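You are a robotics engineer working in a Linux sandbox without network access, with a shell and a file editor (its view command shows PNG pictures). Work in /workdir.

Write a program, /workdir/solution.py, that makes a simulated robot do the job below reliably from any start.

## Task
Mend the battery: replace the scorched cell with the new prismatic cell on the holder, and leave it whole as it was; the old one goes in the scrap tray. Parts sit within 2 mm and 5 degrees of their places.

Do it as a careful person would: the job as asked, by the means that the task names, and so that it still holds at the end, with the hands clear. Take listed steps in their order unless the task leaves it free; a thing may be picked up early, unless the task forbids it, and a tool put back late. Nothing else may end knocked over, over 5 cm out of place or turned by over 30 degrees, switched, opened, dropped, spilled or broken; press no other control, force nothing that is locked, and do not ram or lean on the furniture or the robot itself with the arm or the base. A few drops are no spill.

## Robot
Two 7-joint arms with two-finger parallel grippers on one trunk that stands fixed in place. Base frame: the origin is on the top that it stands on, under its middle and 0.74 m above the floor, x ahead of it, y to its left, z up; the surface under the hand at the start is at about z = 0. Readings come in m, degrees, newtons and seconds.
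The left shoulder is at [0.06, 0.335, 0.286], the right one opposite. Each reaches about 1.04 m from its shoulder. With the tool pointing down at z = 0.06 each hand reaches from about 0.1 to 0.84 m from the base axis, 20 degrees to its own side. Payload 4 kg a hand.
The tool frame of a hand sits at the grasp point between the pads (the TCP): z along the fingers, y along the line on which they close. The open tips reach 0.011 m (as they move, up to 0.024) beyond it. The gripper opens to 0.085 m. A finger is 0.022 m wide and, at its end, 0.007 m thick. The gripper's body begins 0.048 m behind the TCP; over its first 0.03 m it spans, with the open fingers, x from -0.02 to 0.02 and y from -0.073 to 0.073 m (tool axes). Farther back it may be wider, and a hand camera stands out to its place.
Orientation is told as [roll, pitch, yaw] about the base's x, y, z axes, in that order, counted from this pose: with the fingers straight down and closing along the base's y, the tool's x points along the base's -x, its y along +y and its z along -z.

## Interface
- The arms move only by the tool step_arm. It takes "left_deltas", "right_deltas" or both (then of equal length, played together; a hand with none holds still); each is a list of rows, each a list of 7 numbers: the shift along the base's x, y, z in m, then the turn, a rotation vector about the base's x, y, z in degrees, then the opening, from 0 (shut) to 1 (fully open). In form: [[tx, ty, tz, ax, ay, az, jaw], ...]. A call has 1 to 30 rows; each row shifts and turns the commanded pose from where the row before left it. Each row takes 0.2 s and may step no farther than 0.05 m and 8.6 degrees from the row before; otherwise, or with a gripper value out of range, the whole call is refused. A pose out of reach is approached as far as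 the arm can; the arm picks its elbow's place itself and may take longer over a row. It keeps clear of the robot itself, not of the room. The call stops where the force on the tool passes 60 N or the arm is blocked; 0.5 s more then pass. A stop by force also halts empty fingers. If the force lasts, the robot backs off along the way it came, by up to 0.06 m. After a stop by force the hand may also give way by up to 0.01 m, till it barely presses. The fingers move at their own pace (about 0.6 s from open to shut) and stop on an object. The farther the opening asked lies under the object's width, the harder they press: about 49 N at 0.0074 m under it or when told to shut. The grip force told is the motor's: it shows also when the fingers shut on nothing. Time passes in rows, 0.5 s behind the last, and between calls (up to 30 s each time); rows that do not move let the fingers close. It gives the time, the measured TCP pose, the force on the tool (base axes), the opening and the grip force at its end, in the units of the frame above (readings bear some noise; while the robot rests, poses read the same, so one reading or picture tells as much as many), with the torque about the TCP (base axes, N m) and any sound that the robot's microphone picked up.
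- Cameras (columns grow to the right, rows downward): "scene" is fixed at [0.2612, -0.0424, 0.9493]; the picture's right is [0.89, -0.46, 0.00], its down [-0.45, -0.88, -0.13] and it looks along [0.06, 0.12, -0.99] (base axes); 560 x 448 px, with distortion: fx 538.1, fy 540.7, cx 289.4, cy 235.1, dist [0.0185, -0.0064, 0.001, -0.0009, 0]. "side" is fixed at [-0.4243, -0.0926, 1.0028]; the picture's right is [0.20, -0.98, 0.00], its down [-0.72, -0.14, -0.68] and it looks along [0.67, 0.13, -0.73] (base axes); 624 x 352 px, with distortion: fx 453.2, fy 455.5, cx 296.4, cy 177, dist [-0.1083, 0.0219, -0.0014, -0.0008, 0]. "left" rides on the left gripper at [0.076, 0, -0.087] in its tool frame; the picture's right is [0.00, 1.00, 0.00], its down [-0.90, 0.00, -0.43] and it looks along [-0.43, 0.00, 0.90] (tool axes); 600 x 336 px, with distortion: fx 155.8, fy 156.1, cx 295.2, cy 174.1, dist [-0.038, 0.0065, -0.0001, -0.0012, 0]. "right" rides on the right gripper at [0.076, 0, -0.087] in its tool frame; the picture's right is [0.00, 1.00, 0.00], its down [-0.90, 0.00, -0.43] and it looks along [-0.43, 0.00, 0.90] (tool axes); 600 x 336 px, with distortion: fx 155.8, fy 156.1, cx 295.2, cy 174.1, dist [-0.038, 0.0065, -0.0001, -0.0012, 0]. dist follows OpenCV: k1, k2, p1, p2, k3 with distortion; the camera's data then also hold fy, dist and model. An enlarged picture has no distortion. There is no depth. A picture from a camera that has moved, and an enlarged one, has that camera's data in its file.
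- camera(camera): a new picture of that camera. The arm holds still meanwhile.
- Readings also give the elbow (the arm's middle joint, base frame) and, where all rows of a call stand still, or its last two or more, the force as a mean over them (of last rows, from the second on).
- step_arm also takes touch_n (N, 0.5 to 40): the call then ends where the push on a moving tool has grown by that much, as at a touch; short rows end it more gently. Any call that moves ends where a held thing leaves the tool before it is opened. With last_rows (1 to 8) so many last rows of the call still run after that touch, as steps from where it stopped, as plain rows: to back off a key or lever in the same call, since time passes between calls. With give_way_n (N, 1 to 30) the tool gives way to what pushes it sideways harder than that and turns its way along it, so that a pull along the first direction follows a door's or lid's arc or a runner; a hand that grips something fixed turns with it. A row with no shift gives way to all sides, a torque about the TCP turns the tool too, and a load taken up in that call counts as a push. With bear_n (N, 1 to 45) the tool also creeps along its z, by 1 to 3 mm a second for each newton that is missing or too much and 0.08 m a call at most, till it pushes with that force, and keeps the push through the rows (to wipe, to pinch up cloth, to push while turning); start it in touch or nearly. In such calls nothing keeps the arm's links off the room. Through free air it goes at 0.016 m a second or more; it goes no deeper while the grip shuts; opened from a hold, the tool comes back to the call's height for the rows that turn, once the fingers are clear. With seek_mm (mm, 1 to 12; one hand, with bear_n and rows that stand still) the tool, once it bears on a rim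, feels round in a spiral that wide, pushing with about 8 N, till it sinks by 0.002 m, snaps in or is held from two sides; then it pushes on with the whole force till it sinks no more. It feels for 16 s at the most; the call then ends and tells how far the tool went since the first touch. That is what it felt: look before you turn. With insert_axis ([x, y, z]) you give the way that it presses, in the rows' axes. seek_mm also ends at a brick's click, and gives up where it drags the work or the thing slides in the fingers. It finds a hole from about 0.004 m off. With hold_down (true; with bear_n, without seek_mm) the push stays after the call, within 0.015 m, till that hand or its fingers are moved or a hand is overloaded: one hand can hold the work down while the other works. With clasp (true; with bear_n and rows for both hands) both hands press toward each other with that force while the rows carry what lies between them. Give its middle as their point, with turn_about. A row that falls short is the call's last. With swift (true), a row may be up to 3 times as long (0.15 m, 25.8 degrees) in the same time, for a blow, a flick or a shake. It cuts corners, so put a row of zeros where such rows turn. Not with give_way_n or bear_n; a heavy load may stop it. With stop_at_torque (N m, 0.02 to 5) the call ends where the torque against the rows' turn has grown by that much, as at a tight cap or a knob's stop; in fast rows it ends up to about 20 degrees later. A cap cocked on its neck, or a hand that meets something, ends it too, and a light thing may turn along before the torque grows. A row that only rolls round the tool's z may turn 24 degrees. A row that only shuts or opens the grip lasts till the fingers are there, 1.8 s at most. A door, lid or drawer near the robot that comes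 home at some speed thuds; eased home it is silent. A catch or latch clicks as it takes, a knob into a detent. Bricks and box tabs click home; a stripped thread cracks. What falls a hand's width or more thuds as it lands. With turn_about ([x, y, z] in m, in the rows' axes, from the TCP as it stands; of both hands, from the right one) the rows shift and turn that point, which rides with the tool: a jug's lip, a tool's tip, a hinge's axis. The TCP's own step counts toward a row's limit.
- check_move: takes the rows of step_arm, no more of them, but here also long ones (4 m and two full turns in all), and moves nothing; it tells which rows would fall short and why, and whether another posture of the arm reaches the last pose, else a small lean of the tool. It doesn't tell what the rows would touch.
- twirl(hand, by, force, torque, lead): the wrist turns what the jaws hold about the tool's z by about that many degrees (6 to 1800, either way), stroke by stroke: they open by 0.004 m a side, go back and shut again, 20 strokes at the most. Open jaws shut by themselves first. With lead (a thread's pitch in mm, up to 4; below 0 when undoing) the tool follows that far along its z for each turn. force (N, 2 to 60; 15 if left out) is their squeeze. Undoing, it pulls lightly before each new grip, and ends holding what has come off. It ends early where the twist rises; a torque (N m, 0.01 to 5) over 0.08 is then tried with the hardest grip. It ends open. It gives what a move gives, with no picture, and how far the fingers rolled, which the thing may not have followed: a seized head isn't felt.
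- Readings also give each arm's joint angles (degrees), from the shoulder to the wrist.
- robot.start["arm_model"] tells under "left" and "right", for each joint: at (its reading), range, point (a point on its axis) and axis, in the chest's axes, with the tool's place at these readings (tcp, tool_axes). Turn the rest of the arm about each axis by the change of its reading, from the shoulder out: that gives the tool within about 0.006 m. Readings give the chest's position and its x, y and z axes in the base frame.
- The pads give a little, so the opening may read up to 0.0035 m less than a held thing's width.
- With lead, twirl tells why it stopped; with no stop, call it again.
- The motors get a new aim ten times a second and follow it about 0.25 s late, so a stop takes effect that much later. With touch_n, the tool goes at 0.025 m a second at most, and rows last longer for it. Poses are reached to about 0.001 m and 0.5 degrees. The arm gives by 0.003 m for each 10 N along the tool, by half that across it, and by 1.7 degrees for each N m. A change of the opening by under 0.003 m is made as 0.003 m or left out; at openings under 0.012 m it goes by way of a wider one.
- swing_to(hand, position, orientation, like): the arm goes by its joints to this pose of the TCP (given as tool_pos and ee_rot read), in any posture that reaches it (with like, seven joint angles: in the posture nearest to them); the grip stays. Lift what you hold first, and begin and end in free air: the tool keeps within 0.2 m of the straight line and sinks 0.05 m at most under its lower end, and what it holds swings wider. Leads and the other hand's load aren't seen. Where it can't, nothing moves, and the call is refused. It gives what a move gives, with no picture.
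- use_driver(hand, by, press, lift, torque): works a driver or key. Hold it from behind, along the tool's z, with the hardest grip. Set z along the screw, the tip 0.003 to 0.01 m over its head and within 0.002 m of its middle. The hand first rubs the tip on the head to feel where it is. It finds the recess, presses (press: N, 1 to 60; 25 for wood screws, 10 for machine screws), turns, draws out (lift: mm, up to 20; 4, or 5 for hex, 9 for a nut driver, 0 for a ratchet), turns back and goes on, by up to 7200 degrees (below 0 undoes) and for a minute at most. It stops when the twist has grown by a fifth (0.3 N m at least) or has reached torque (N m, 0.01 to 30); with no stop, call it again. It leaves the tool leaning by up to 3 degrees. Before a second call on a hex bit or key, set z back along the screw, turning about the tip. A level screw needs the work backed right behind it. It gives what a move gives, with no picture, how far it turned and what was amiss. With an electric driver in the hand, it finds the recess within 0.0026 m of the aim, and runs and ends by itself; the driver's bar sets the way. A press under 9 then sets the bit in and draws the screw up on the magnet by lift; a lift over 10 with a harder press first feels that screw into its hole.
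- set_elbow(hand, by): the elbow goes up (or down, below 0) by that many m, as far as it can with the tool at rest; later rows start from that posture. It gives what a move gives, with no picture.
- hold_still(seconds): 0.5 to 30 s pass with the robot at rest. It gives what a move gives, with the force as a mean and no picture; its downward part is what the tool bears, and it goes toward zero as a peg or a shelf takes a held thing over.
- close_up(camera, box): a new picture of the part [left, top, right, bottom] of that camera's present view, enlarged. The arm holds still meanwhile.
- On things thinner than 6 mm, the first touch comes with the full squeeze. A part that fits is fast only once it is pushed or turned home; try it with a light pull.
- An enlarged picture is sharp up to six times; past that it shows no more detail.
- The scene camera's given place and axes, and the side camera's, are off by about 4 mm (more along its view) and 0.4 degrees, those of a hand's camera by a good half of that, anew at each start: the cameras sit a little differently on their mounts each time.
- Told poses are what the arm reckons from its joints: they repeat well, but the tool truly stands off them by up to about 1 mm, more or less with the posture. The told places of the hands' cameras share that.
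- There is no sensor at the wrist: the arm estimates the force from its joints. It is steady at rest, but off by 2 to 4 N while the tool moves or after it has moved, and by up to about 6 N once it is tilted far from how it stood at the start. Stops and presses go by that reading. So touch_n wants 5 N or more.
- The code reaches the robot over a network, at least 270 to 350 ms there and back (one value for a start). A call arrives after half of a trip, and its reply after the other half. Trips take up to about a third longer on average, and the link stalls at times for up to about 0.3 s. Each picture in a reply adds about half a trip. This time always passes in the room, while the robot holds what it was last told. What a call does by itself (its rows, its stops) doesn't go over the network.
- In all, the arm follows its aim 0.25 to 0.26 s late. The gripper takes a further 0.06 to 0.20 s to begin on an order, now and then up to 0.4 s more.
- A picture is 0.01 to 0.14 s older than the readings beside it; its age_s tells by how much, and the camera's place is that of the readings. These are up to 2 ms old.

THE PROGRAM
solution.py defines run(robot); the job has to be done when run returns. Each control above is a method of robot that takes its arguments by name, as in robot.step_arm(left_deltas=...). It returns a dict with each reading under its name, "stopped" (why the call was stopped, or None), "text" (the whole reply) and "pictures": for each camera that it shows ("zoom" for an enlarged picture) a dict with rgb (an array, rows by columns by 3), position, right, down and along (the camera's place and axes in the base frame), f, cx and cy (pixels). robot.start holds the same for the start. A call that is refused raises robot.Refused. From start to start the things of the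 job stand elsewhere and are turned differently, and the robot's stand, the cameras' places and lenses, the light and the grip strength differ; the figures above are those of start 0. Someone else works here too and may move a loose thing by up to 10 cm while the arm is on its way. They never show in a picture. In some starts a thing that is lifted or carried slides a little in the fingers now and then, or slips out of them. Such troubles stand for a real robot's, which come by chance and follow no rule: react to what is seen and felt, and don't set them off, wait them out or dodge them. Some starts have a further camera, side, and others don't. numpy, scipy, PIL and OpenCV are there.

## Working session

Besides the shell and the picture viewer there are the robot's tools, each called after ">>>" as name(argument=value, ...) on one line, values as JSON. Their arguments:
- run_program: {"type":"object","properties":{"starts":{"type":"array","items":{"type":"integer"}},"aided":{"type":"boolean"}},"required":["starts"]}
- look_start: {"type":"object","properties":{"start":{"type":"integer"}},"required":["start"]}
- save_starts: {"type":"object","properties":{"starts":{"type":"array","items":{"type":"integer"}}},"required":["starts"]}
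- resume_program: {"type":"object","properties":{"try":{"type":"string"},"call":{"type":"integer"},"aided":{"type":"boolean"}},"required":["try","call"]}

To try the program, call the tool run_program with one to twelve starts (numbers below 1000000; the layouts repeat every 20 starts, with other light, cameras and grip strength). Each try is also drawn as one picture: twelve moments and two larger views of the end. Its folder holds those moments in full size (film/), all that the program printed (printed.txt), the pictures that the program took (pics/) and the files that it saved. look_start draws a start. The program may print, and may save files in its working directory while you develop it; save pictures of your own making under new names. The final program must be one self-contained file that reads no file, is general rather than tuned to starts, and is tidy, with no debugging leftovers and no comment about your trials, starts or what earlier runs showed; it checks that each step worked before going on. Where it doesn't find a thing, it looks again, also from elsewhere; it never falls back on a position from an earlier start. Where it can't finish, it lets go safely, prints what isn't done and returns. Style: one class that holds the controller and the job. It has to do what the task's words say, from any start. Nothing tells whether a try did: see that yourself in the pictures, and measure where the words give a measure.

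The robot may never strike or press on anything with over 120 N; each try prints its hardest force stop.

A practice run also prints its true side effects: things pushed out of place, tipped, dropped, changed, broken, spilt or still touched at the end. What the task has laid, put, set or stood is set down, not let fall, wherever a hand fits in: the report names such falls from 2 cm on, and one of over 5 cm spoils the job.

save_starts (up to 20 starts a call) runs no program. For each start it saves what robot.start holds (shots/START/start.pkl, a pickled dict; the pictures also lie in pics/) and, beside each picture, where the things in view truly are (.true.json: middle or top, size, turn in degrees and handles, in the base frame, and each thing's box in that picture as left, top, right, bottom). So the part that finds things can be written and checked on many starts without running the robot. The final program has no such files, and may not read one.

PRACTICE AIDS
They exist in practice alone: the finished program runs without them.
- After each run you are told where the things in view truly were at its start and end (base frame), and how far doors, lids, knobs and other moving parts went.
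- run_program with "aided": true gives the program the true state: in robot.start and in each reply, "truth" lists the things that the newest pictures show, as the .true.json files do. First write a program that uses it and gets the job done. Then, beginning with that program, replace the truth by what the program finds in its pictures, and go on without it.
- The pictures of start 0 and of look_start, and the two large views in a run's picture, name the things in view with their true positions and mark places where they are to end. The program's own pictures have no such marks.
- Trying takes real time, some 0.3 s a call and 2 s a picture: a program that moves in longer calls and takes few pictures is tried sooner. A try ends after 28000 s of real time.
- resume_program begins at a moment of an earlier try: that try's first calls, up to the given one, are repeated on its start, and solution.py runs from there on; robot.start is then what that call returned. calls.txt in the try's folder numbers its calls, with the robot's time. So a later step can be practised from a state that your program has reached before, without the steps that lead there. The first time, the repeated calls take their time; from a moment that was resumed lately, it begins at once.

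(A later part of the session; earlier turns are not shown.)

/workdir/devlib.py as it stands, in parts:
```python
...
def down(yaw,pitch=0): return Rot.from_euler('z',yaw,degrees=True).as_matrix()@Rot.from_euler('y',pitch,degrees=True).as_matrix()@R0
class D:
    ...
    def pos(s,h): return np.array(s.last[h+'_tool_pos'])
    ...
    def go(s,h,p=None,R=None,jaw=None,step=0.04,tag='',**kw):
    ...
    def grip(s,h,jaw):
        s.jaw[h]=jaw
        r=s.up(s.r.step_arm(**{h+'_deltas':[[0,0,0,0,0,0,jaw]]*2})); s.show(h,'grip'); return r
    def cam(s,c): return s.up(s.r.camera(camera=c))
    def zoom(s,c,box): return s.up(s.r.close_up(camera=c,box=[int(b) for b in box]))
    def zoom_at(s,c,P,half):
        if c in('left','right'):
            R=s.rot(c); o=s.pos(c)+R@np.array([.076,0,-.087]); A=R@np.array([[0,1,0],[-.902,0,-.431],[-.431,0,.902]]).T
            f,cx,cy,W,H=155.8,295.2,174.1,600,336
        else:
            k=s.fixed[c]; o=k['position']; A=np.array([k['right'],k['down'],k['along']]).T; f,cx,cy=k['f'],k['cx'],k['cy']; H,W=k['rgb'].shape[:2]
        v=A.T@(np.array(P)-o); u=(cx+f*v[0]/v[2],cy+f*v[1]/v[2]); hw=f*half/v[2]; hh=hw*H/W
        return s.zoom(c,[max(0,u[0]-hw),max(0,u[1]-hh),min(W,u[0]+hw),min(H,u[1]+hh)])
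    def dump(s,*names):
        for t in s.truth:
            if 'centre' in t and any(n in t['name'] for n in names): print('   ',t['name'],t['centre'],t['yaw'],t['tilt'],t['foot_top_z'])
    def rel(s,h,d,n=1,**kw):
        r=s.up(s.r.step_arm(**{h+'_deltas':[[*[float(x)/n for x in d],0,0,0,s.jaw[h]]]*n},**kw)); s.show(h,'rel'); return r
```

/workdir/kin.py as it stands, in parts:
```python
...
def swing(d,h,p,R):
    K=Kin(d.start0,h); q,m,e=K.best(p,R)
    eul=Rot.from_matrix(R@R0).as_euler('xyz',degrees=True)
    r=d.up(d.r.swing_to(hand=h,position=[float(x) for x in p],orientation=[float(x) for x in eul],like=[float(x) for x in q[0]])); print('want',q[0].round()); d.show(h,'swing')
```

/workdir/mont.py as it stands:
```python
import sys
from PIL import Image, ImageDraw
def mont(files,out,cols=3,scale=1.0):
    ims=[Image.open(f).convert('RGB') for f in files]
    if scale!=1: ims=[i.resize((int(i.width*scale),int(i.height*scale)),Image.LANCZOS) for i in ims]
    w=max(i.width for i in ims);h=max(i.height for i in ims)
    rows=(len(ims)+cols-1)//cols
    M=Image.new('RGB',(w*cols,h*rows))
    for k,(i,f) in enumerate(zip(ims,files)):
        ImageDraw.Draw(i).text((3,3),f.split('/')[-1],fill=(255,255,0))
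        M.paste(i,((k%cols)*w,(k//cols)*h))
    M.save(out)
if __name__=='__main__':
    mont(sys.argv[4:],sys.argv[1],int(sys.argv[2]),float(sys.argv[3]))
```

View /workdir/v/a.png

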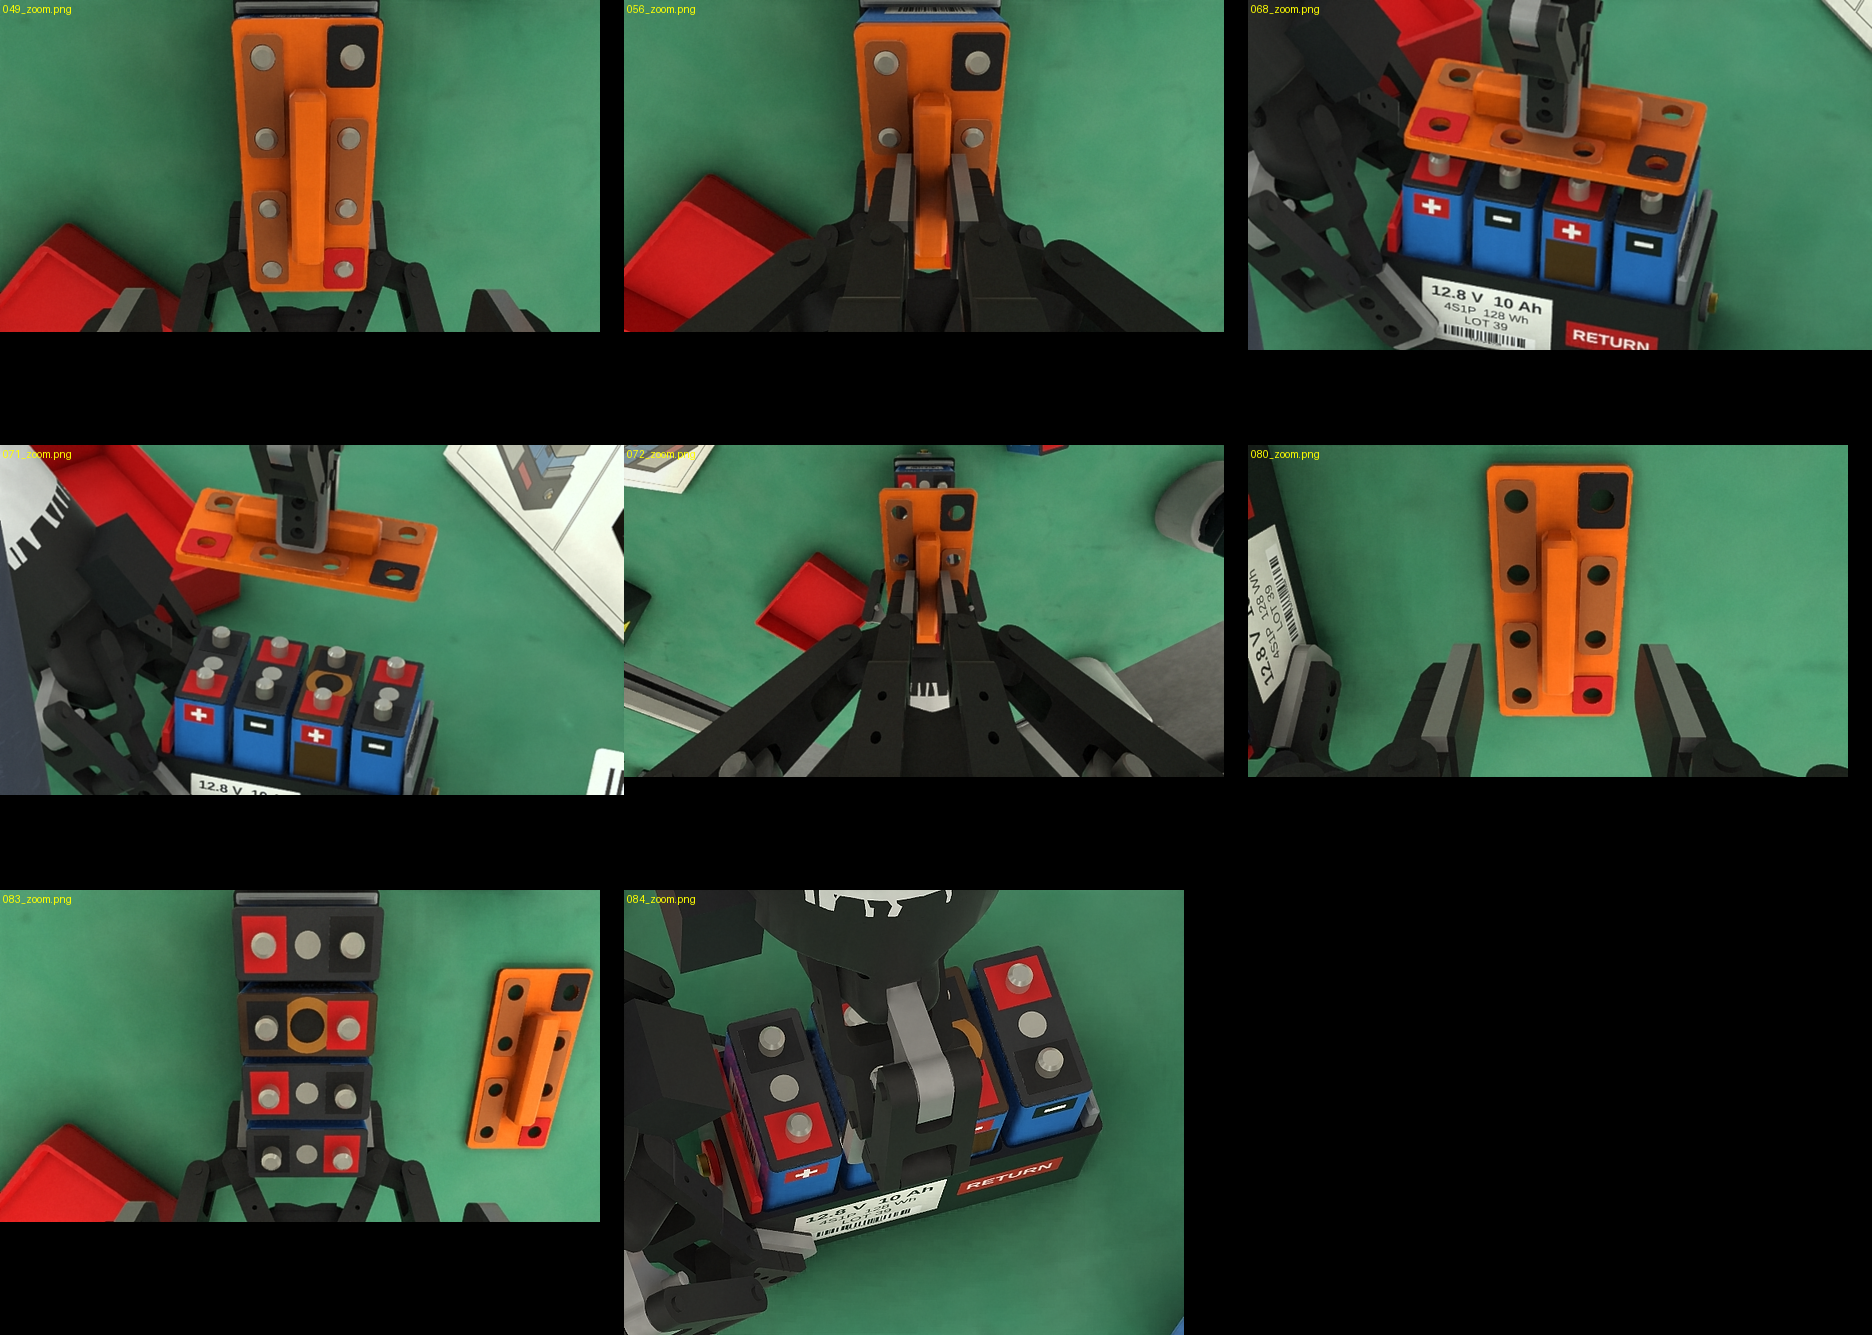

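```bash
cd /workdir; tail -1 runs/005_start2/calls.txt; cat > e.py <<'EOF'
def run(robot):
    d=D(robot)
    d.fixed={c:d.cam(c)['pictures'][c] for c in ('side',)}
    C=np.array([.348,0,0]); yaw=-91; h='right'
    u=np.array([np.cos(np.radians(yaw)),np.sin(np.radians(yaw)),0]); Z=np.array([0,0,1.]); R=down(yaw+180)
    S=C+u*.0135
    d.go(h,S+Z*.13,R,jaw=.85); d.go(h,S+Z*.075,R,step=.01); d.grip(h,0.); d.zoom_at(h,S+Z*.08,.09)
    for i in range(4): d.rel(h,Z*.002)
    d.rel(h,Z*.03,5); d.dump('scorch'); d.rel(h,Z*.09,5); d.zoom_at('side',C+Z*.12,.16); d.zoom_at(h,d.pos(h),.1)
    d.go(h,[.42,-.05,.21],R)
    d.go(h,[.33,-.1,.21],R); d.go(h,[.35,-.11,.21],down(0)); d.go(h,[.35,-.11,.08],down(0),step=.02); d.go(h,[.35,-.11,.06],down(0),step=.003,touch_n=6); d.grip(h,.85)
    d.go(h,[.35,-.11,.2],down(0),step=.02)
    d.go(h,C+Z*.2,R,jaw=1.); d.go(h,S+Z*.15-u*.07,R); d.zoom_at(h,S+Z*.05,.07); d.dump('cell')
    N=np.array([.247,-.091,0]); RN=down(16)
    d.go(h,C+Z*.2,R); d.go(h,N+Z*.2,RN); d.go(h,N+Z*.13,RN); d.zoom_at(h,N+Z*.08,.07); d.go(h,N+Z*.071,RN,step=.01); d.grip(h,0.); d.go(h,N+Z*.2,RN,step=.02)
    d.go(h,S+Z*.2,R,step=.02); d.go(h,S+Z*.165,R,step=.01); d.zoom_at(h,S+Z*.1,.1); d.dump('cell')
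EOF
cat devlib.py kin.py e.py > solution.py
```

```text
67 110.6 s close_up
```

>>> resume_program(try="005_start2", call=67, aided=true)

```text
start 2: the program ran to its end; ended at 164 s after 33 calls; force stops 0; side effects: rm case is still touched; rm cell3 is still touched; picture: runs/006_start2/film.png
truly, at the start (base frame, m): battery case middle [0.348, 0.0, 0.031], turned -91.0 degrees; prismatic cell middle [0.247, -0.091, 0.044], turned -164.0 degrees; battery case lid middle [0.348, 0.0, 0.087], turned -91.0 degrees; scrap tray top [0.509, 0.156, 0.004], turned -135.0 degrees; leaflet middle [0.53, -0.213, 0.133], turned -145.0 degrees; scrap tray middle [0.509, 0.156, 0.015], turned -135.0 degrees; holder middle [0.148, -0.177, 0.011], turned -135.0 degrees
truly, at the end (base frame, m): battery case middle [0.348, 0.0, 0.031], turned -91.0 degrees; prismatic cell middle [0.349, 0.042, 0.048], turned -91.0 degrees; prismatic cell middle [0.348, 0.014, 0.048], turned 89.0 degrees; prismatic cell middle [0.347, -0.014, 0.137], turned -91.0 degrees; prismatic cell middle [0.347, -0.042, 0.048], turned 89.0 degrees; contact bridge middle [0.219, 0.029, 0.01], turned -91.0 degrees; battery case lid middle [0.326, -0.207, 0.039], turned -94.0 degrees; scorched cell middle [0.35, -0.11, 0.044], turned -178.0 degrees; scrap tray top [0.509, 0.156, 0.004], turned -135.0 degrees; scrap tray middle [0.509, 0.156, 0.015], turned -135.0 degrees; leaflet middle [0.548, -0.231, 0.133], turned -140.0 degrees; holder middle [0.148, -0.177, 0.011], turned -135.0 degrees
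0.3, 89.3] F [-0.1, -0.5, -2.1] op 0.0519 45.2  
rel 121.8 r [0.3473, -0.0134, 0.1124] [-0.3, 0.3, 89.4] F [-0.3, -0.6, -4.0] op 0.0519 45.8  
    scorched cell [0.347, -0.013, 0.086] -91.0 0 [0.042, 0.13]
rel 123.8 r [0.3481, -0.013, 0.2027] [-0.3, 0.3, 89.4] F [0.0, 0.0, -2.6] op 0.0519 45.4  
 126.4 r [0.4202, -0.0508, 0.2093] [0.2, -0.4, 88.6] F [0.2, 0.7, -4.0] op 0.0519 45.5  
 127.9 r [0.3293, -0.1001, 0.21] [-0.2, 0.2, 89.3] F [1.5, 0.5, -3.2] op 0.0519 45.3  
 131.4 r [0.3492, -0.1086, 0.2095] [0.3, 0.0, 0.1] F [0.3, 1.3, -3.4] op 0.0519 45.6  
 133.8 r [0.3512, -0.1106, 0.0805] [-0.3, 0.0, -0.1] F [-1.2, 0.4, -0.5] op 0.0519 45.2  
 135.2 r [0.3507, -0.111, 0.0797] [-0.2, 0.0, -0.1] F [-1.0, 0.0, -3.3] op 0.0519 46.3 stopped in row 3 (right hand): the force on the tool changed by as muc 
grip 136.9 r [0.3508, -0.1109, 0.0797] [-0.2, 0.0, -0.1] F [-0.6, -0.3, -0.6] op 0.0723 0.1  
 139.2 r [0.3495, -0.1102, 0.2007] [-0.2, -0.1, 0.0] F [0.8, 0.5, -3.1] op 0.0723 0.1  
 142.5 r [0.3491, 0.0005, 0.1993] [0.3, 0.2, 89.1] F [0.6, 0.1, 0.1] op 0.0852 0.0  
 144.5 r [0.3487, 0.0562, 0.1503] [0.2, -0.2, 88.9] F [-0.8, 0.2, -1.7] op 0.0852 0.1  
    prismatic cell [0.349, 0.042, 0.048] -91.0 0 [0.004, 0.092]
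    prismatic cell [0.348, 0.014, 0.048] 89.0 0 [0.004, 0.092]
    prismatic cell [0.247, -0.091, 0.044] -164.0 0 [0.0, 0.088]
    prismatic cell [0.347, -0.042, 0.048] 89.0 0 [0.004, 0.092]
    scorched cell [0.35, -0.11, 0.044] -178.0 0 [0.0, 0.088]
 146.4 r [0.3477, 0.0001, 0.2006] [-0.2, 0.1, 88.8] F [0.2, 1.0, -0.6] op 0.0852 0.1  
 149.3 r [0.2463, -0.0912, 0.1997] [-0.1, -0.2, 16.0] F [2.3, 1.1, -1.0] op 0.0852 0.0  
 151.3 r [0.2473, -0.09, 0.1289] [0.1, 0.0, 16.2] F [1.1, 1.8, -0.5] op 0.0852 0.3  
 154.0 r [0.248, -0.0918, 0.0722] [0.1, 0.0, 16.2] F [0.3, 1.4, 0.4] op 0.0852 0.0  
grip 156.2 r [0.2478, -0.0915, 0.0722] [0.2, 0.0, 15.9] F [1.3, 0.7, 1.6] op 0.0519 45.2  
 158.6 r [0.2471, -0.0909, 0.2004] [-0.1, 0.2, 15.9] F [1.4, 0.3, -5.1] op 0.0519 45.3  
 161.7 r [0.348, -0.0137, 0.1997] [-0.3, 0.0, 89.1] F [1.2, 0.5, -3.6] op 0.0519 45.4  
 163.4 r [0.3476, -0.0133, 0.1649] [0.2, -0.1, 89.1] F [1.8, 0.7, -2.5] op 0.0519 45.2  
    prismatic cell [0.349, 0.042, 0.048] -91.0 0 [0.004, 0.092]
    prismatic cell [0.348, 0.014, 0.048] 89.0 0 [0.004, 0.092]
    prismatic cell [0.347, -0.014, 0.137] -91.0 0 [0.093, 0.181]
    prismatic cell [0.347, -0.042, 0.048] 89.0 0 [0.004, 0.092]
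    scorched cell [0.35, -0.11, 0.044] -178.0 0 [0.0, 0.088]
```

```bash
cd /workdir; R=runs/006_start2; head -8 $R/printed.txt | cut -c1-200 ; python3 mont.py v/a.png 3 1 $(ls $R/pics/*.png | tail -6); tail -1 $R/calls.txt
```

```text
 110.0 r [0.3483, -0.0142, 0.13] [0.2, 0.0, 88.9] F [0.6, 0.9, -0.4] op 0.0723 0.0  
 112.2 r [0.3471, -0.0135, 0.0741] [-0.3, 0.3, 89.4] F [0.3, 0.4, -0.7] op 0.0723 0.1  
grip 114.3 r [0.3472, -0.0135, 0.0743] [-0.3, 0.3, 89.4] F [0.5, 0.8, -0.5] op 0.0519 45.3  
rel 116.0 r [0.3473, -0.0137, 0.0753] [-0.3, 0.3, 89.3] F [0.9, 0.4, -3.4] op 0.0519 45.1  
rel 117.1 r [0.3473, -0.0135, 0.0783] [-0.3, 0.3, 89.4] F [1.2, -0.2, -3.8] op 0.0519 44.9  
rel 118.1 r [0.3472, -0.0138, 0.08] [-0.3, 0.3, 89.4] F [0.2, -0.1, -2.7] op 0.0519 45.6  
rel 119.2 r [0.3475, -0.0136, 0.082] [-0.3, 0.3, 89.3] F [-0.1, -0.5, -2.1] op 0.0519 45.2  
rel 121.8 r [0.3473, -0.0134, 0.1124] [-0.3, 0.3, 89.4] F [-0.3, -0.6, -4.0] op 0.0519 45.8  
100 163.8 s close_up
```

View /workdir/v/a.png

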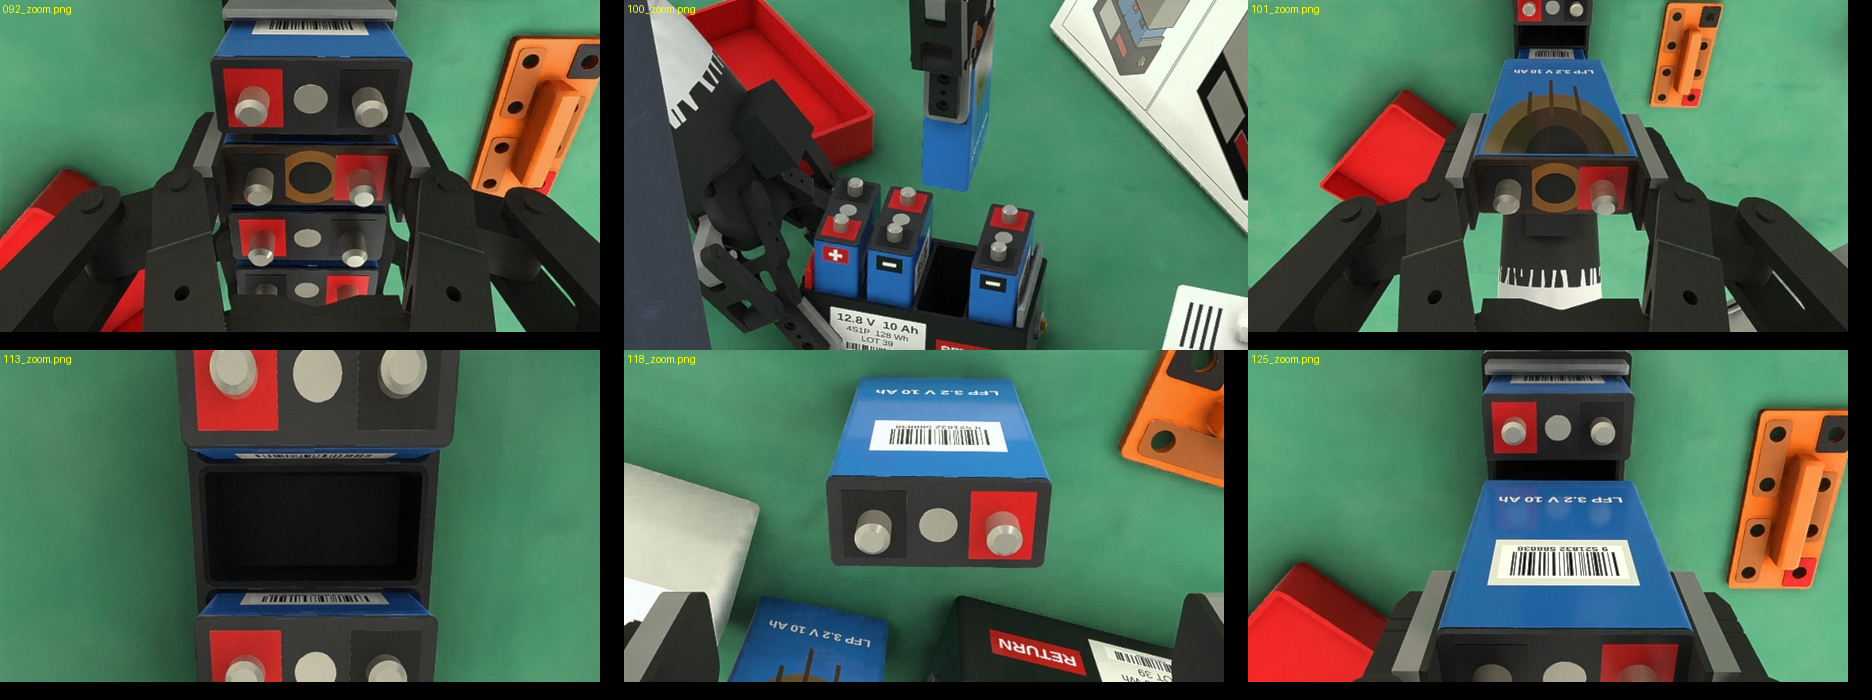

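```bash
cd /workdir; cat > e.py <<'EOF'
def run(robot):
    d=D(robot)
    d.fixed={c:d.cam(c)['pictures'][c] for c in ('side',)}
    C=np.array([.348,0,0]); yaw=-91; h='right'
    u=np.array([np.cos(np.radians(yaw)),np.sin(np.radians(yaw)),0]); Z=np.array([0,0,1.]); R=down(yaw+180)
    S=C+u*.0135
    d.rel(h,-Z*.035,7,touch_n=8); d.rel(h,-Z*.06,20,touch_n=8); d.dump('cell')
    d.rel(h,-Z*.006,6,touch_n=20); d.rel(h,Z*.005,2)
    d.grip(h,.85); d.rel(h,Z*.1,5); d.zoom_at(h,C+Z*.09,.11); d.dump('cell')
    B=np.array([.219,.029,0])
    d.go(h,B+Z*.18,R,jaw=.4); d.go(h,B+Z*.045,R,step=.02); d.go(h,B+Z*.031,R,step=.005); d.grip(h,0.); d.go(h,B+Z*.16,R,step=.02)
    d.go(h,C+Z*.16,R,step=.02); d.go(h,C+Z*.13,R,step=.005); d.zoom_at(h,C+Z*.09,.11); d.dump('bridge')
    for i in range(3): d.rel(h,-Z*.02,20,touch_n=10)
    d.zoom_at('side',C+Z*.09,.1); d.dump('bridge')
    for i in range(4): d.rel(h,-Z*.001)
    d.zoom_at('side',C+Z*.09,.1); d.dump('bridge')
EOF
cat devlib.py kin.py e.py > solution.py
```

```text
(no output)
```

>>> resume_program(try="006_start2", call=100, aided=true)

```text
start 2: the program ran to its end; ended at 209 s after 25 calls; force stops 0; side effects: rm case is still touched; rm bridge is still touched; picture: runs/007_start2/film.png
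truly, at the start (base frame, m): battery case middle [0.348, 0.0, 0.031], turned -91.0 degrees; prismatic cell middle [0.247, -0.091, 0.044], turned -164.0 degrees; battery case lid middle [0.348, 0.0, 0.087], turned -91.0 degrees; scrap tray top [0.509, 0.156, 0.004], turned -135.0 degrees; leaflet middle [0.53, -0.213, 0.133], turned -145.0 degrees; scrap tray middle [0.509, 0.156, 0.015], turned -135.0 degrees; holder middle [0.148, -0.177, 0.011], turned -135.0 degrees
truly, at the end (base frame, m): battery case middle [0.348, 0.0, 0.031], turned -91.0 degrees; prismatic cell middle [0.349, 0.042, 0.048], turned -91.0 degrees; prismatic cell middle [0.348, 0.013, 0.048], turned 89.0 degrees; prismatic cell middle [0.348, -0.015, 0.048], turned -91.0 degrees; prismatic cell middle [0.347, -0.042, 0.048], turned 89.0 degrees; contact bridge middle [0.348, -0.001, 0.096], turned -91.0 degrees; battery case lid middle [0.326, -0.207, 0.039], turned -94.0 degrees; scorched cell middle [0.348, -0.109, 0.044], turned 172.0 degrees; scrap tray top [0.509, 0.156, 0.004], turned -135.0 degrees; scrap tray middle [0.509, 0.156, 0.015], turned -135.0 degrees; holder middle [0.148, -0.177, 0.011], turned -135.0 degrees; leaflet middle [0.548, -0.23, 0.133], turned -140.0 degrees
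c cell [0.347, -0.014, 0.048] -91.0 0 [0.004, 0.092]
    prismatic cell [0.347, -0.042, 0.048] 89.0 0 [0.004, 0.092]
    scorched cell [0.348, -0.109, 0.044] 172.0 0 [0.0, 0.088]
rel 173.9 r [0.3476, -0.0135, 0.0759] [0.0, 0.0, 88.9] F [-1.9, -1.9, 9.3] op 0.0519 45.7  
rel 175.3 r [0.3477, -0.0138, 0.0759] [0.1, -0.1, 89.0] F [0.2, 1.4, -1.6] op 0.0519 45.5  
grip 177.0 r [0.3478, -0.0138, 0.075] [0.1, 0.0, 89.0] F [0.4, -0.4, -1.0] op 0.0723 0.2  
rel 178.8 r [0.3468, -0.0138, 0.1752] [0.1, -0.1, 89.1] F [0.6, 0.6, -0.5] op 0.0723 0.0  
    prismatic cell [0.348, 0.042, 0.048] -91.0 0 [0.004, 0.092]
    prismatic cell [0.348, 0.013, 0.048] 89.0 0 [0.004, 0.092]
    prismatic cell [0.348, -0.015, 0.048] -91.0 0 [0.004, 0.092]
    prismatic cell [0.347, -0.042, 0.048] 89.0 0 [0.004, 0.092]
    scorched cell [0.348, -0.109, 0.044] 172.0 0 [0.0, 0.088]
 181.3 r [0.2195, 0.0287, 0.1799] [0.1, 0.0, 89.0] F [-0.5, 2.0, -1.4] op 0.0345 0.0  
 183.7 r [0.2189, 0.0281, 0.0439] [0.1, 0.2, 89.0] F [0.1, 1.7, -0.7] op 0.0345 0.1  
 185.2 r [0.2192, 0.0299, 0.0319] [0.1, 0.2, 89.0] F [-0.4, 1.1, -1.2] op 0.0345 0.1  
grip 186.9 r [0.2191, 0.03, 0.0321] [0.1, 0.2, 89.0] F [-0.4, 0.4, -0.2] op 0.012 46.3  
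 189.1 r [0.2193, 0.029, 0.1599] [0.0, -0.2, 89.0] F [-0.6, -1.1, -2.5] op 0.012 45.5  
 191.6 r [0.3475, 0.0005, 0.1595] [0.0, -0.2, 89.0] F [1.2, 1.9, -1.0] op 0.012 45.9  
 193.7 r [0.3487, 0.0003, 0.1306] [0.0, -0.2, 89.0] F [1.1, 0.1, -0.3] op 0.012 45.5  
    contact bridge [0.348, -0.001, 0.108] -91.0 0 [0.098, 0.119]
rel 199.0 r [0.3484, 0.0007, 0.1179] [0.1, 0.2, 89.0] F [0.6, 1.2, -0.3] op 0.012 45.8 stopped in row 19 (right hand): the force on the tool changed by as mu 
rel 201.2 r [0.3483, 0.0007, 0.1179] [0.1, 0.2, 89.0] F [0.6, 1.4, -0.8] op 0.012 46.2 stopped in row 7 (right hand): the force on the tool changed by as muc 
rel 203.4 r [0.3483, 0.0007, 0.1179] [0.1, 0.2, 89.0] F [0.5, 1.0, -0.5] op 0.012 45.7 stopped in row 7 (right hand): the force on the tool changed by as muc 
    contact bridge [0.348, -0.001, 0.096] -91.0 0 [0.086, 0.106]
rel 205.0 r [0.3483, 0.0006, 0.1179] [0.1, 0.1, 89.0] F [1.1, 3.0, 1.1] op 0.012 45.9  
rel 206.0 r [0.3485, 0.0006, 0.1179] [0.1, 0.2, 89.0] F [-0.8, 1.5, 3.8] op 0.012 45.8  
rel 207.1 r [0.3485, 0.0006, 0.1178] [0.1, 0.1, 89.0] F [0.1, 2.2, 5.4] op 0.012 45.6  
rel 208.2 r [0.3485, 0.0007, 0.1178] [0.1, 0.1, 89.0] F [-1.0, 0.3, 8.2] op 0.012 45.2  
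    contact bridge [0.348, -0.001, 0.096] -91.0 0 [0.086, 0.106]
```

```bash
cd /workdir; head -3 runs/007_start2/printed.txt; tail -1 runs/007_start2/calls.txt; cat > e.py <<'EOF'
def run(robot):
    d=D(robot)
    d.fixed={c:d.cam(c)['pictures'][c] for c in ('side',)}
    C=np.array([.348,0,0]); yaw=-91; h='right'
    u=np.array([np.cos(np.radians(yaw)),np.sin(np.radians(yaw)),0]); Z=np.array([0,0,1.]); R=down(yaw+180)
    for i in range(8):
        r=d.rel(h,-Z*.002)
        if 'heard' in r['text'] or d.last['right_force'][2]>45: break
    d.zoom_at('side',C+Z*.09,.1); d.dump('bridge')
    d.rel(h,Z*d.last['right_force'][2]*.0003,2); d.grip(h,.4); d.rel(h,Z*.13,5)
    L=np.array([.326,-.207,0]); RL=down(86)
    d.go(h,L+Z*.24,RL); d.go(h,L+Z*.11,RL,step=.02); d.go(h,L+Z*.088,RL,step=.005); d.grip(h,0.); d.go(h,L+Z*.23,RL,step=.02)
    d.go(h,C+Z*.23,R,step=.02); d.go(h,C+Z*.205,R,step=.005); d.dump('lid'); d.zoom_at(h,d.pos(h)-Z*.02,.11)
    d.rel(h,-Z*.08,30,touch_n=10); d.dump('lid'); d.zoom_at('side',C+Z*.07,.12);
    for i in range(10):
        r=d.rel(h,-Z*.002)
        if 'heard' in r['text'] or d.last['right_force'][2]>45: break
    d.zoom_at('side',C+Z*.07,.12); d.dump('lid')
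EOF
cat devlib.py kin.py e.py > solution.py
```

```text
rel 166.8 r [0.3476, -0.0137, 0.1299] [0.2, 0.1, 89.0] F [-0.6, 1.0, -3.4] op 0.0519 45.5  
rel 171.8 r [0.3474, -0.0137, 0.0761] [0.2, 0.1, 89.0] F [0.5, 0.6, -4.2] op 0.0519 45.9 stopped in row 20 (right hand): the force on the tool changed by as mu 
    prismatic cell [0.348, 0.042, 0.048] -91.0 0 [0.004, 0.092]
125 208.6 s close_up
```

>>> resume_program(try="007_start2", call=125, aided=true)

```text
start 2: the program ran to its end; ended at 249 s after 26 calls; force stops 0; side effects: rm case is still touched; rm lid is still touched; picture: runs/008_start2/film.png
truly, at the start (base frame, m): battery case middle [0.348, 0.0, 0.031], turned -91.0 degrees; prismatic cell middle [0.247, -0.091, 0.044], turned -164.0 degrees; battery case lid middle [0.348, 0.0, 0.087], turned -91.0 degrees; scrap tray top [0.509, 0.156, 0.004], turned -135.0 degrees; leaflet middle [0.53, -0.213, 0.133], turned -145.0 degrees; scrap tray middle [0.509, 0.156, 0.015], turned -135.0 degrees; holder middle [0.148, -0.177, 0.011], turned -135.0 degrees
truly, at the end (base frame, m): battery case middle [0.348, 0.0, 0.031], turned -91.0 degrees; prismatic cell middle [0.349, 0.042, 0.048], turned -91.0 degrees; prismatic cell middle [0.348, 0.014, 0.048], turned 89.0 degrees; prismatic cell middle [0.348, -0.014, 0.048], turned -91.0 degrees; prismatic cell middle [0.348, -0.042, 0.048], turned 89.0 degrees; contact bridge middle [0.348, 0.0, 0.095], turned -91.0 degrees; battery case lid middle [0.348, 0.0, 0.087], turned -91.0 degrees; scorched cell middle [0.348, -0.109, 0.044], turned 172.0 degrees; scrap tray top [0.509, 0.156, 0.004], turned -135.0 degrees; scrap tray middle [0.509, 0.156, 0.015], turned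 -135.0 degrees; holder middle [0.148, -0.177, 0.011], turned -135.0 degrees; leaflet middle [0.548, -0.231, 0.133], turned -140.0 degrees
rel 208.8 r [0.3484, 0.0007, 0.1269] [-0.1, 0.6, 89.1] F [-1.1, 0.8, 12.0] op 0.012 45.8  
rel 209.9 r [0.3486, 0.0009, 0.1268] [-0.1, 0.6, 89.1] F [-2.2, 0.1, 16.5] op 0.012 46.3  
rel 211.0 r [0.3488, 0.001, 0.1268] [-0.1, 0.5, 89.1] F [-2.4, -0.3, 18.2] op 0.012 46.0  
rel 212.1 r [0.3488, 0.001, 0.1268] [-0.1, 0.4, 89.1] F [-3.9, -1.2, 22.8] op 0.012 45.7  
rel 213.2 r [0.3486, 0.0011, 0.1258] [-0.1, 0.3, 89.1] F [-5.5, -2.1, 25.9] op 0.012 45.7  ['heard: snap']
    contact bridge [0.348, -0.001, 0.095] -91.0 0 [0.084, 0.105]
rel 215.0 r [0.3485, 0.0012, 0.1258] [-0.1, 0.2, 89.1] F [-1.2, 0.4, 9.9] op 0.012 45.8  
grip 217.5 r [0.3484, 0.0012, 0.1258] [-0.1, 0.3, 89.1] F [0.3, -0.8, -1.0] op 0.0339 0.0  
rel 219.4 r [0.3483, -0.0001, 0.2509] [-0.2, 0.2, 89.1] F [-0.3, 0.7, -2.2] op 0.0339 0.1  
 221.5 r [0.3261, -0.2073, 0.2396] [0.1, -0.6, 85.9] F [0.5, 0.8, 0.0] op 0.0339 0.1  
 223.9 r [0.326, -0.2071, 0.1101] [-0.1, 0.5, 86.0] F [0.6, -0.3, 0.4] op 0.0339 0.0  
 225.8 r [0.3264, -0.2073, 0.0889] [0.3, 0.0, 86.1] F [1.8, 0.4, -0.6] op 0.0339 0.0  
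grip 227.7 r [0.3263, -0.2072, 0.0886] [0.2, -0.1, 86.0] F [1.1, -0.7, -0.9] op 0.0141 45.5  
 230.1 r [0.3261, -0.2077, 0.2296] [0.0, 0.0, 86.0] F [0.9, 0.2, -0.8] op 0.0141 45.5  
 233.3 r [0.3487, 0.001, 0.2302] [0.1, 0.0, 88.9] F [0.4, -0.8, -1.8] op 0.0141 46.6  
 235.4 r [0.3476, 0.0001, 0.2042] [-0.3, 0.2, 88.8] F [1.1, -0.4, -3.5] op 0.0141 45.8  
    battery case lid [0.348, 0.0, 0.155] -91.0 0 [0.116, 0.194]
rel 242.5 r [0.348, -0.0008, 0.1374] [0.0, 0.0, 88.9] F [0.2, 0.5, 0.6] op 0.0141 45.3 stopped in row 28 (right hand): the force on the tool changed by as mu 
    battery case lid [0.348, 0.0, 0.088] -91.0 0 [0.049, 0.126]
rel 244.2 r [0.348, -0.0007, 0.1373] [0.0, -0.1, 88.9] F [-0.6, -0.2, 4.3] op 0.0141 45.8  
rel 245.3 r [0.3481, -0.0007, 0.1372] [0.0, -0.1, 88.9] F [-1.5, -0.8, 8.3] op 0.0141 45.9  
rel 246.4 r [0.348, -0.0006, 0.1372] [0.0, -0.1, 88.9] F [-0.9, -1.6, 10.8] op 0.0141 45.2  
rel 247.5 r [0.3483, -0.0006, 0.1371] [0.1, -0.1, 89.0] F [-2.8, -2.3, 15.7] op 0.0141 45.2  
rel 248.6 r [0.3483, -0.0004, 0.1362] [0.0, -0.1, 88.9] F [-2.2, -2.9, 17.3] op 0.0141 45.5  ['heard: snap']
    battery case lid [0.348, 0.0, 0.087] -91.0 0 [0.048, 0.125]
```

```bash
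cd /workdir; R=runs/008_start2; cat $R/printed.txt | cut -c1-200 ; python3 mont.py v/a.png 3 1 $(ls runs/007_start2/pics/*.png | tail -3) $(ls $R/pics/*.png | tail -4 | grep -v xx | sed -n '1p;3p;4p'); tail -1 $R/calls.txt
```

```text
rel 208.8 r [0.3484, 0.0007, 0.1269] [-0.1, 0.6, 89.1] F [-1.1, 0.8, 12.0] op 0.012 45.8  
rel 209.9 r [0.3486, 0.0009, 0.1268] [-0.1, 0.6, 89.1] F [-2.2, 0.1, 16.5] op 0.012 46.3  
rel 211.0 r [0.3488, 0.001, 0.1268] [-0.1, 0.5, 89.1] F [-2.4, -0.3, 18.2] op 0.012 46.0  
rel 212.1 r [0.3488, 0.001, 0.1268] [-0.1, 0.4, 89.1] F [-3.9, -1.2, 22.8] op 0.012 45.7  
rel 213.2 r [0.3486, 0.0011, 0.1258] [-0.1, 0.3, 89.1] F [-5.5, -2.1, 25.9] op 0.012 45.7  ['heard: snap']
    contact bridge [0.348, -0.001, 0.095] -91.0 0 [0.084, 0.105]
rel 215.0 r [0.3485, 0.0012, 0.1258] [-0.1, 0.2, 89.1] F [-1.2, 0.4, 9.9] op 0.012 45.8  
grip 217.5 r [0.3484, 0.0012, 0.1258] [-0.1, 0.3, 89.1] F [0.3, -0.8, -1.0] op 0.0339 0.0  
rel 219.4 r [0.3483, -0.0001, 0.2509] [-0.2, 0.2, 89.1] F [-0.3, 0.7, -2.2] op 0.0339 0.1  
 221.5 r [0.3261, -0.2073, 0.2396] [0.1, -0.6, 85.9] F [0.5, 0.8, 0.0] op 0.0339 0.1  
 223.9 r [0.326, -0.2071, 0.1101] [-0.1, 0.5, 86.0] F [0.6, -0.3, 0.4] op 0.0339 0.0  
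 225.8 r [0.3264, -0.2073, 0.0889] [0.3, 0.0, 86.1] F [1.8, 0.4, -0.6] op 0.0339 0.0  
grip 227.7 r [0.3263, -0.2072, 0.0886] [0.2, -0.1, 86.0] F [1.1, -0.7, -0.9] op 0.0141 45.5  
 230.1 r [0.3261, -0.2077, 0.2296] [0.0, 0.0, 86.0] F [0.9, 0.2, -0.8] op 0.0141 45.5  
 233.3 r [0.3487, 0.001, 0.2302] [0.1, 0.0, 88.9] F [0.4, -0.8, -1.8] op 0.0141 46.6  
 235.4 r [0.3476, 0.0001, 0.2042] [-0.3, 0.2, 88.8] F [1.1, -0.4, -3.5] op 0.0141 45.8  
    battery case lid [0.348, 0.0, 0.155] -91.0 0 [0.116, 0.194]
rel 242.5 r [0.348, -0.0008, 0.1374] [0.0, 0.0, 88.9] F [0.2, 0.5, 0.6] op 0.0141 45.3 stopped in row 28 (right hand): the force on the tool changed by as mu 
    battery case lid [0.348, 0.0, 0.088] -91.0 0 [0.049, 0.126]
rel 244.2 r [0.348, -0.0007, 0.1373] [0.0, -0.1, 88.9] F [-0.6, -0.2, 4.3] op 0.0141 45.8  
rel 245.3 r [0.3481, -0.0007, 0.1372] [0.0, -0.1, 88.9] F [-1.5, -0.8, 8.3] op 0.0141 45.9  
rel 246.4 r [0.348, -0.0006, 0.1372] [0.0, -0.1, 88.9] F [-0.9, -1.6, 10.8] op 0.0141 45.2  
rel 247.5 r [0.3483, -0.0006, 0.1371] [0.1, -0.1, 89.0] F [-2.8, -2.3, 15.7] op 0.0141 45.2  
rel 248.6 r [0.3483, -0.0004, 0.1362] [0.0, -0.1, 88.9] F [-2.2, -2.9, 17.3] op 0.0141 45.5  ['heard: snap']
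    battery case lid [0.348, 0.0, 0.087] -91.0 0 [0.048, 0.125]
151 248.9 s close_up
```

View /workdir/v/a.png

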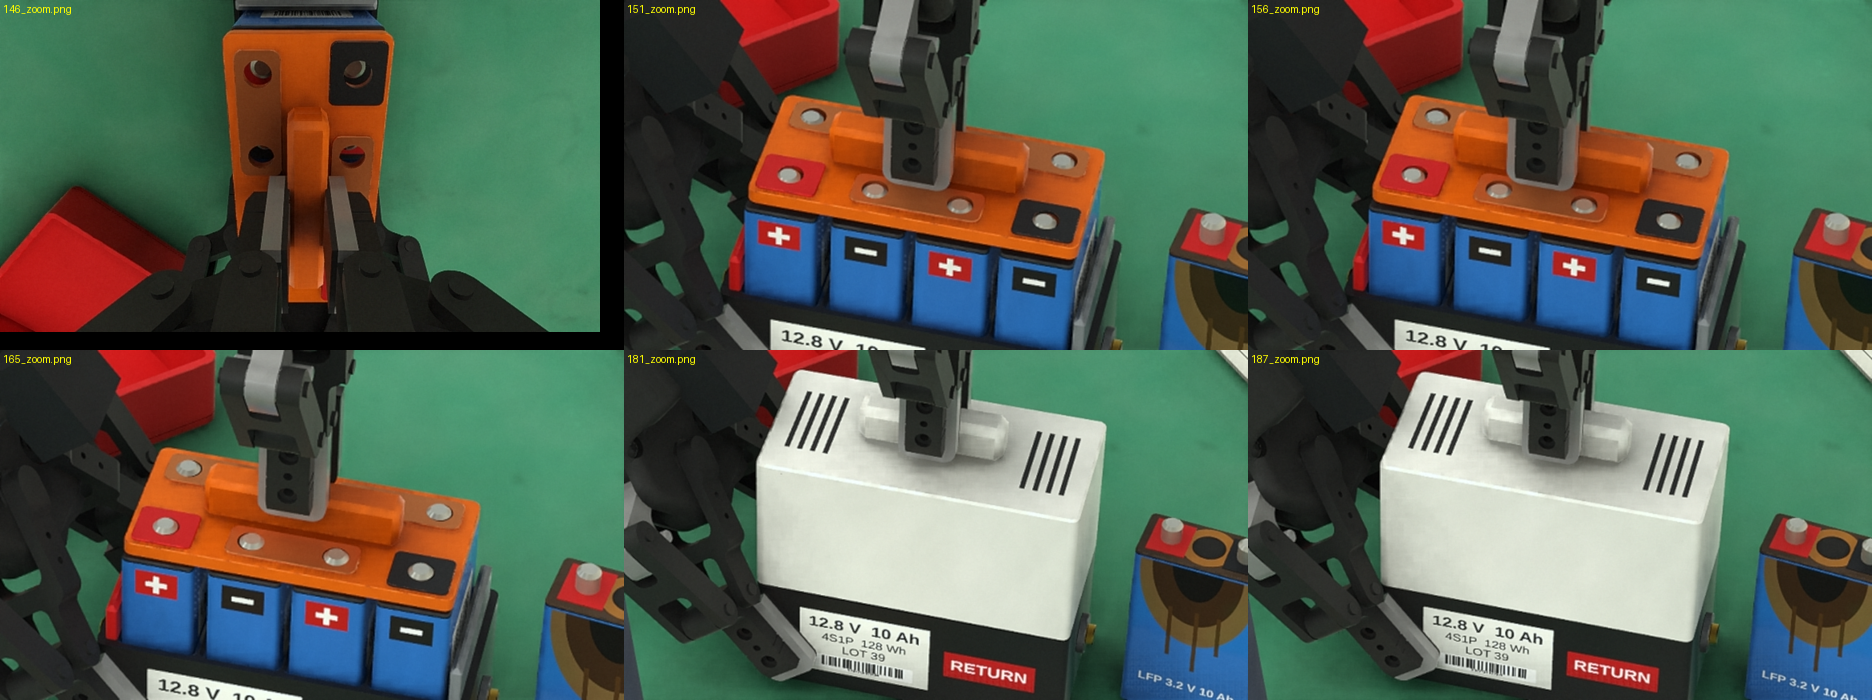

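```bash
cd /workdir; cat > e.py <<'EOF'
def look(o,t,up=(0,0,1)):
    a=np.array(t,float)-o; a/=np.linalg.norm(a); r=np.cross(a,up); r/=np.linalg.norm(r); dn=np.cross(a,r)
    A=np.array([[0,1,0],[-.902,0,-.431],[-.431,0,.902]]).T
    R=Rot.from_matrix(np.array([r,dn,a]).T@A.T).as_matrix()
    return np.array(o)-R@[.076,0,-.087],R
def run(robot):
    d=D(robot); d.fixed=robot.start['pictures']; d.start0=robot.start
    swing(d,'left',np.array([.35,.25,.25]),down(0))
    p,R=look(np.array([.35,-.3,.36]),[.35,.25,.36]); swing(d,'right',p,R)
    d.zoom('right',[190,110,400,230])
    d.go('left',None,down(90)); d.zoom('right',[190,110,400,230])
    d.go('left',None,down(90),jaw=.4);d.grip('left',.4); d.zoom('right',[190,110,400,230])
    p,R=look(np.array([.5,-.15,.42]),[0,0,.3]); swing(d,'right',p,R); d.cam('right')
    p,R=look(np.array([.12,-.2,.42]),[0,0,.25]); swing(d,'right',p,R); d.cam('right')
    p,R=look(np.array([.5,-.62,.3]),[.55,-.2,.13]); swing(d,'right',p+[0,0,.15],R); d.go('right',p,R); d.cam('right')
EOF
cat devlib.py kin.py e.py > solution.py
```

```text
(no output)
```

>>> run_program(starts=[9], aided=true)

```text
start 9: the program crashed; ended at 4 s after 2 calls; force stops 0; side effects: none; picture: runs/009_start9/film.png
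truly, at the start (base frame, m): battery case middle [0.229, -0.061, 0.031], turned -97.0 degrees; prismatic cell middle [0.232, -0.213, 0.044], turned -37.0 degrees; battery case lid middle [0.229, -0.061, 0.087], turned -97.0 degrees; scrap tray top [0.3, 0.12, 0.004], turned -90.0 degrees; leaflet middle [0.53, -0.248, 0.133], turned -89.0 degrees; holder middle [0.28, -0.37, 0.011], turned -90.0 degrees; scrap tray middle [0.3, 0.12, 0.015], turned -90.0 degrees; seal bin middle [0.61, -0.68, 0.025], turned -90.0 degrees; tag bin middle [0.61, 0.38, 0.025], turned -90.0 degrees
truly, at the end (base frame, m): battery case middle [0.229, -0.061, 0.031], turned -97.0 degrees; prismatic cell middle [0.232, -0.213, 0.044], turned -37.0 degrees; battery case lid middle [0.229, -0.061, 0.087], turned -97.0 degrees; scrap tray top [0.3, 0.12, 0.004], turned -90.0 degrees; leaflet middle [0.53, -0.248, 0.133], turned -89.0 degrees; scrap tray middle [0.3, 0.12, 0.015], turned -90.0 degrees; tag bin middle [0.61, 0.38, 0.025], turned -90.0 degrees; holder middle [0.28, -0.37, 0.011], turned -90.0 degrees; seal bin middle [0.61, -0.68, 0.025], turned -90.0 degrees
want [-50.  16. -78. 113.  17.  65. 145.]
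swing 3.7 l [0.3503, 0.2499, 0.2501] [0.0, -0.2, 0.1] F [1.0, -0.5, -3.1] op 0.0851 0.0  
Traceback (most recent call last):
  File "solution.py", line 88, in run
    p,R=look(np.array([.35,-.3,.36]),[.35,.25,.36]); swing(d,'right',p,R)
                                                     ~~~~~^^^^^^^^^^^^^^^
  File "solution.py", line 79, in swing
    r=d.up(d.r.swing_to(hand=h,position=[float(x) for x in p],orientation=[float(x) for x in eul],like=[float(x) for x in q[0]])); print('want',q[0].round()); d.show(h,'swing')
           ~~~~~~~~~~~~^^^^^^^^^^^^^^^^^^^^^^^^^^^^^^^^^^^^^^^^^^^^^^^^^^^^^^^^^^^^^^^^^^^^^^^^^^^^^^^^^^^^^^^^^^^^^^^^^^^^^^^^^
Refused: it found no way there; nothing moved
```

```bash
cd /workdir; cat > e.py <<'EOF'
def run(robot):
    d=D(robot); d.fixed=robot.start['pictures']; d.start0=robot.start
    d.go('right',[.45,-.5,.4])
    d.go('left',[.3,.1,.38],down(0)); 
    R=np.array([[-1,0,0],[0,0,-1],[0,-1,0.]]).T
    d.go('left',[.25,-.15,.42],R); print(d.last['left_joint angles'])
    d.zoom_at('scene',[.23,-.03,.42],.2)
    R=np.array([[0,0,1],[-1,0,0],[0,-1,0.]]).T
    d.go('left',[.25,-.15,.42],R); print(d.last['left_joint angles'])
    d.zoom_at('scene',[.25,-.03,.42],.2)
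    d.grip('left',.7); d.zoom_at('scene',[.25,-.11,.42],.1)
    d.grip('left',.16); d.zoom_at('scene',[.25,-.11,.42],.1)
    d.go('left',[.35,.3,.42],down(0),jaw=1.)
    d.go('right',[.35,-.15,.42],down(-90)); d.cam('right')
    d.go('right',[.05,-.2,.42],down(-180)); d.cam('right')
    d.go('right',[.42,-.55,.33],down(-180)); d.cam('right')
EOF
cat devlib.py kin.py e.py > solution.py
```

```text
(no output)
```

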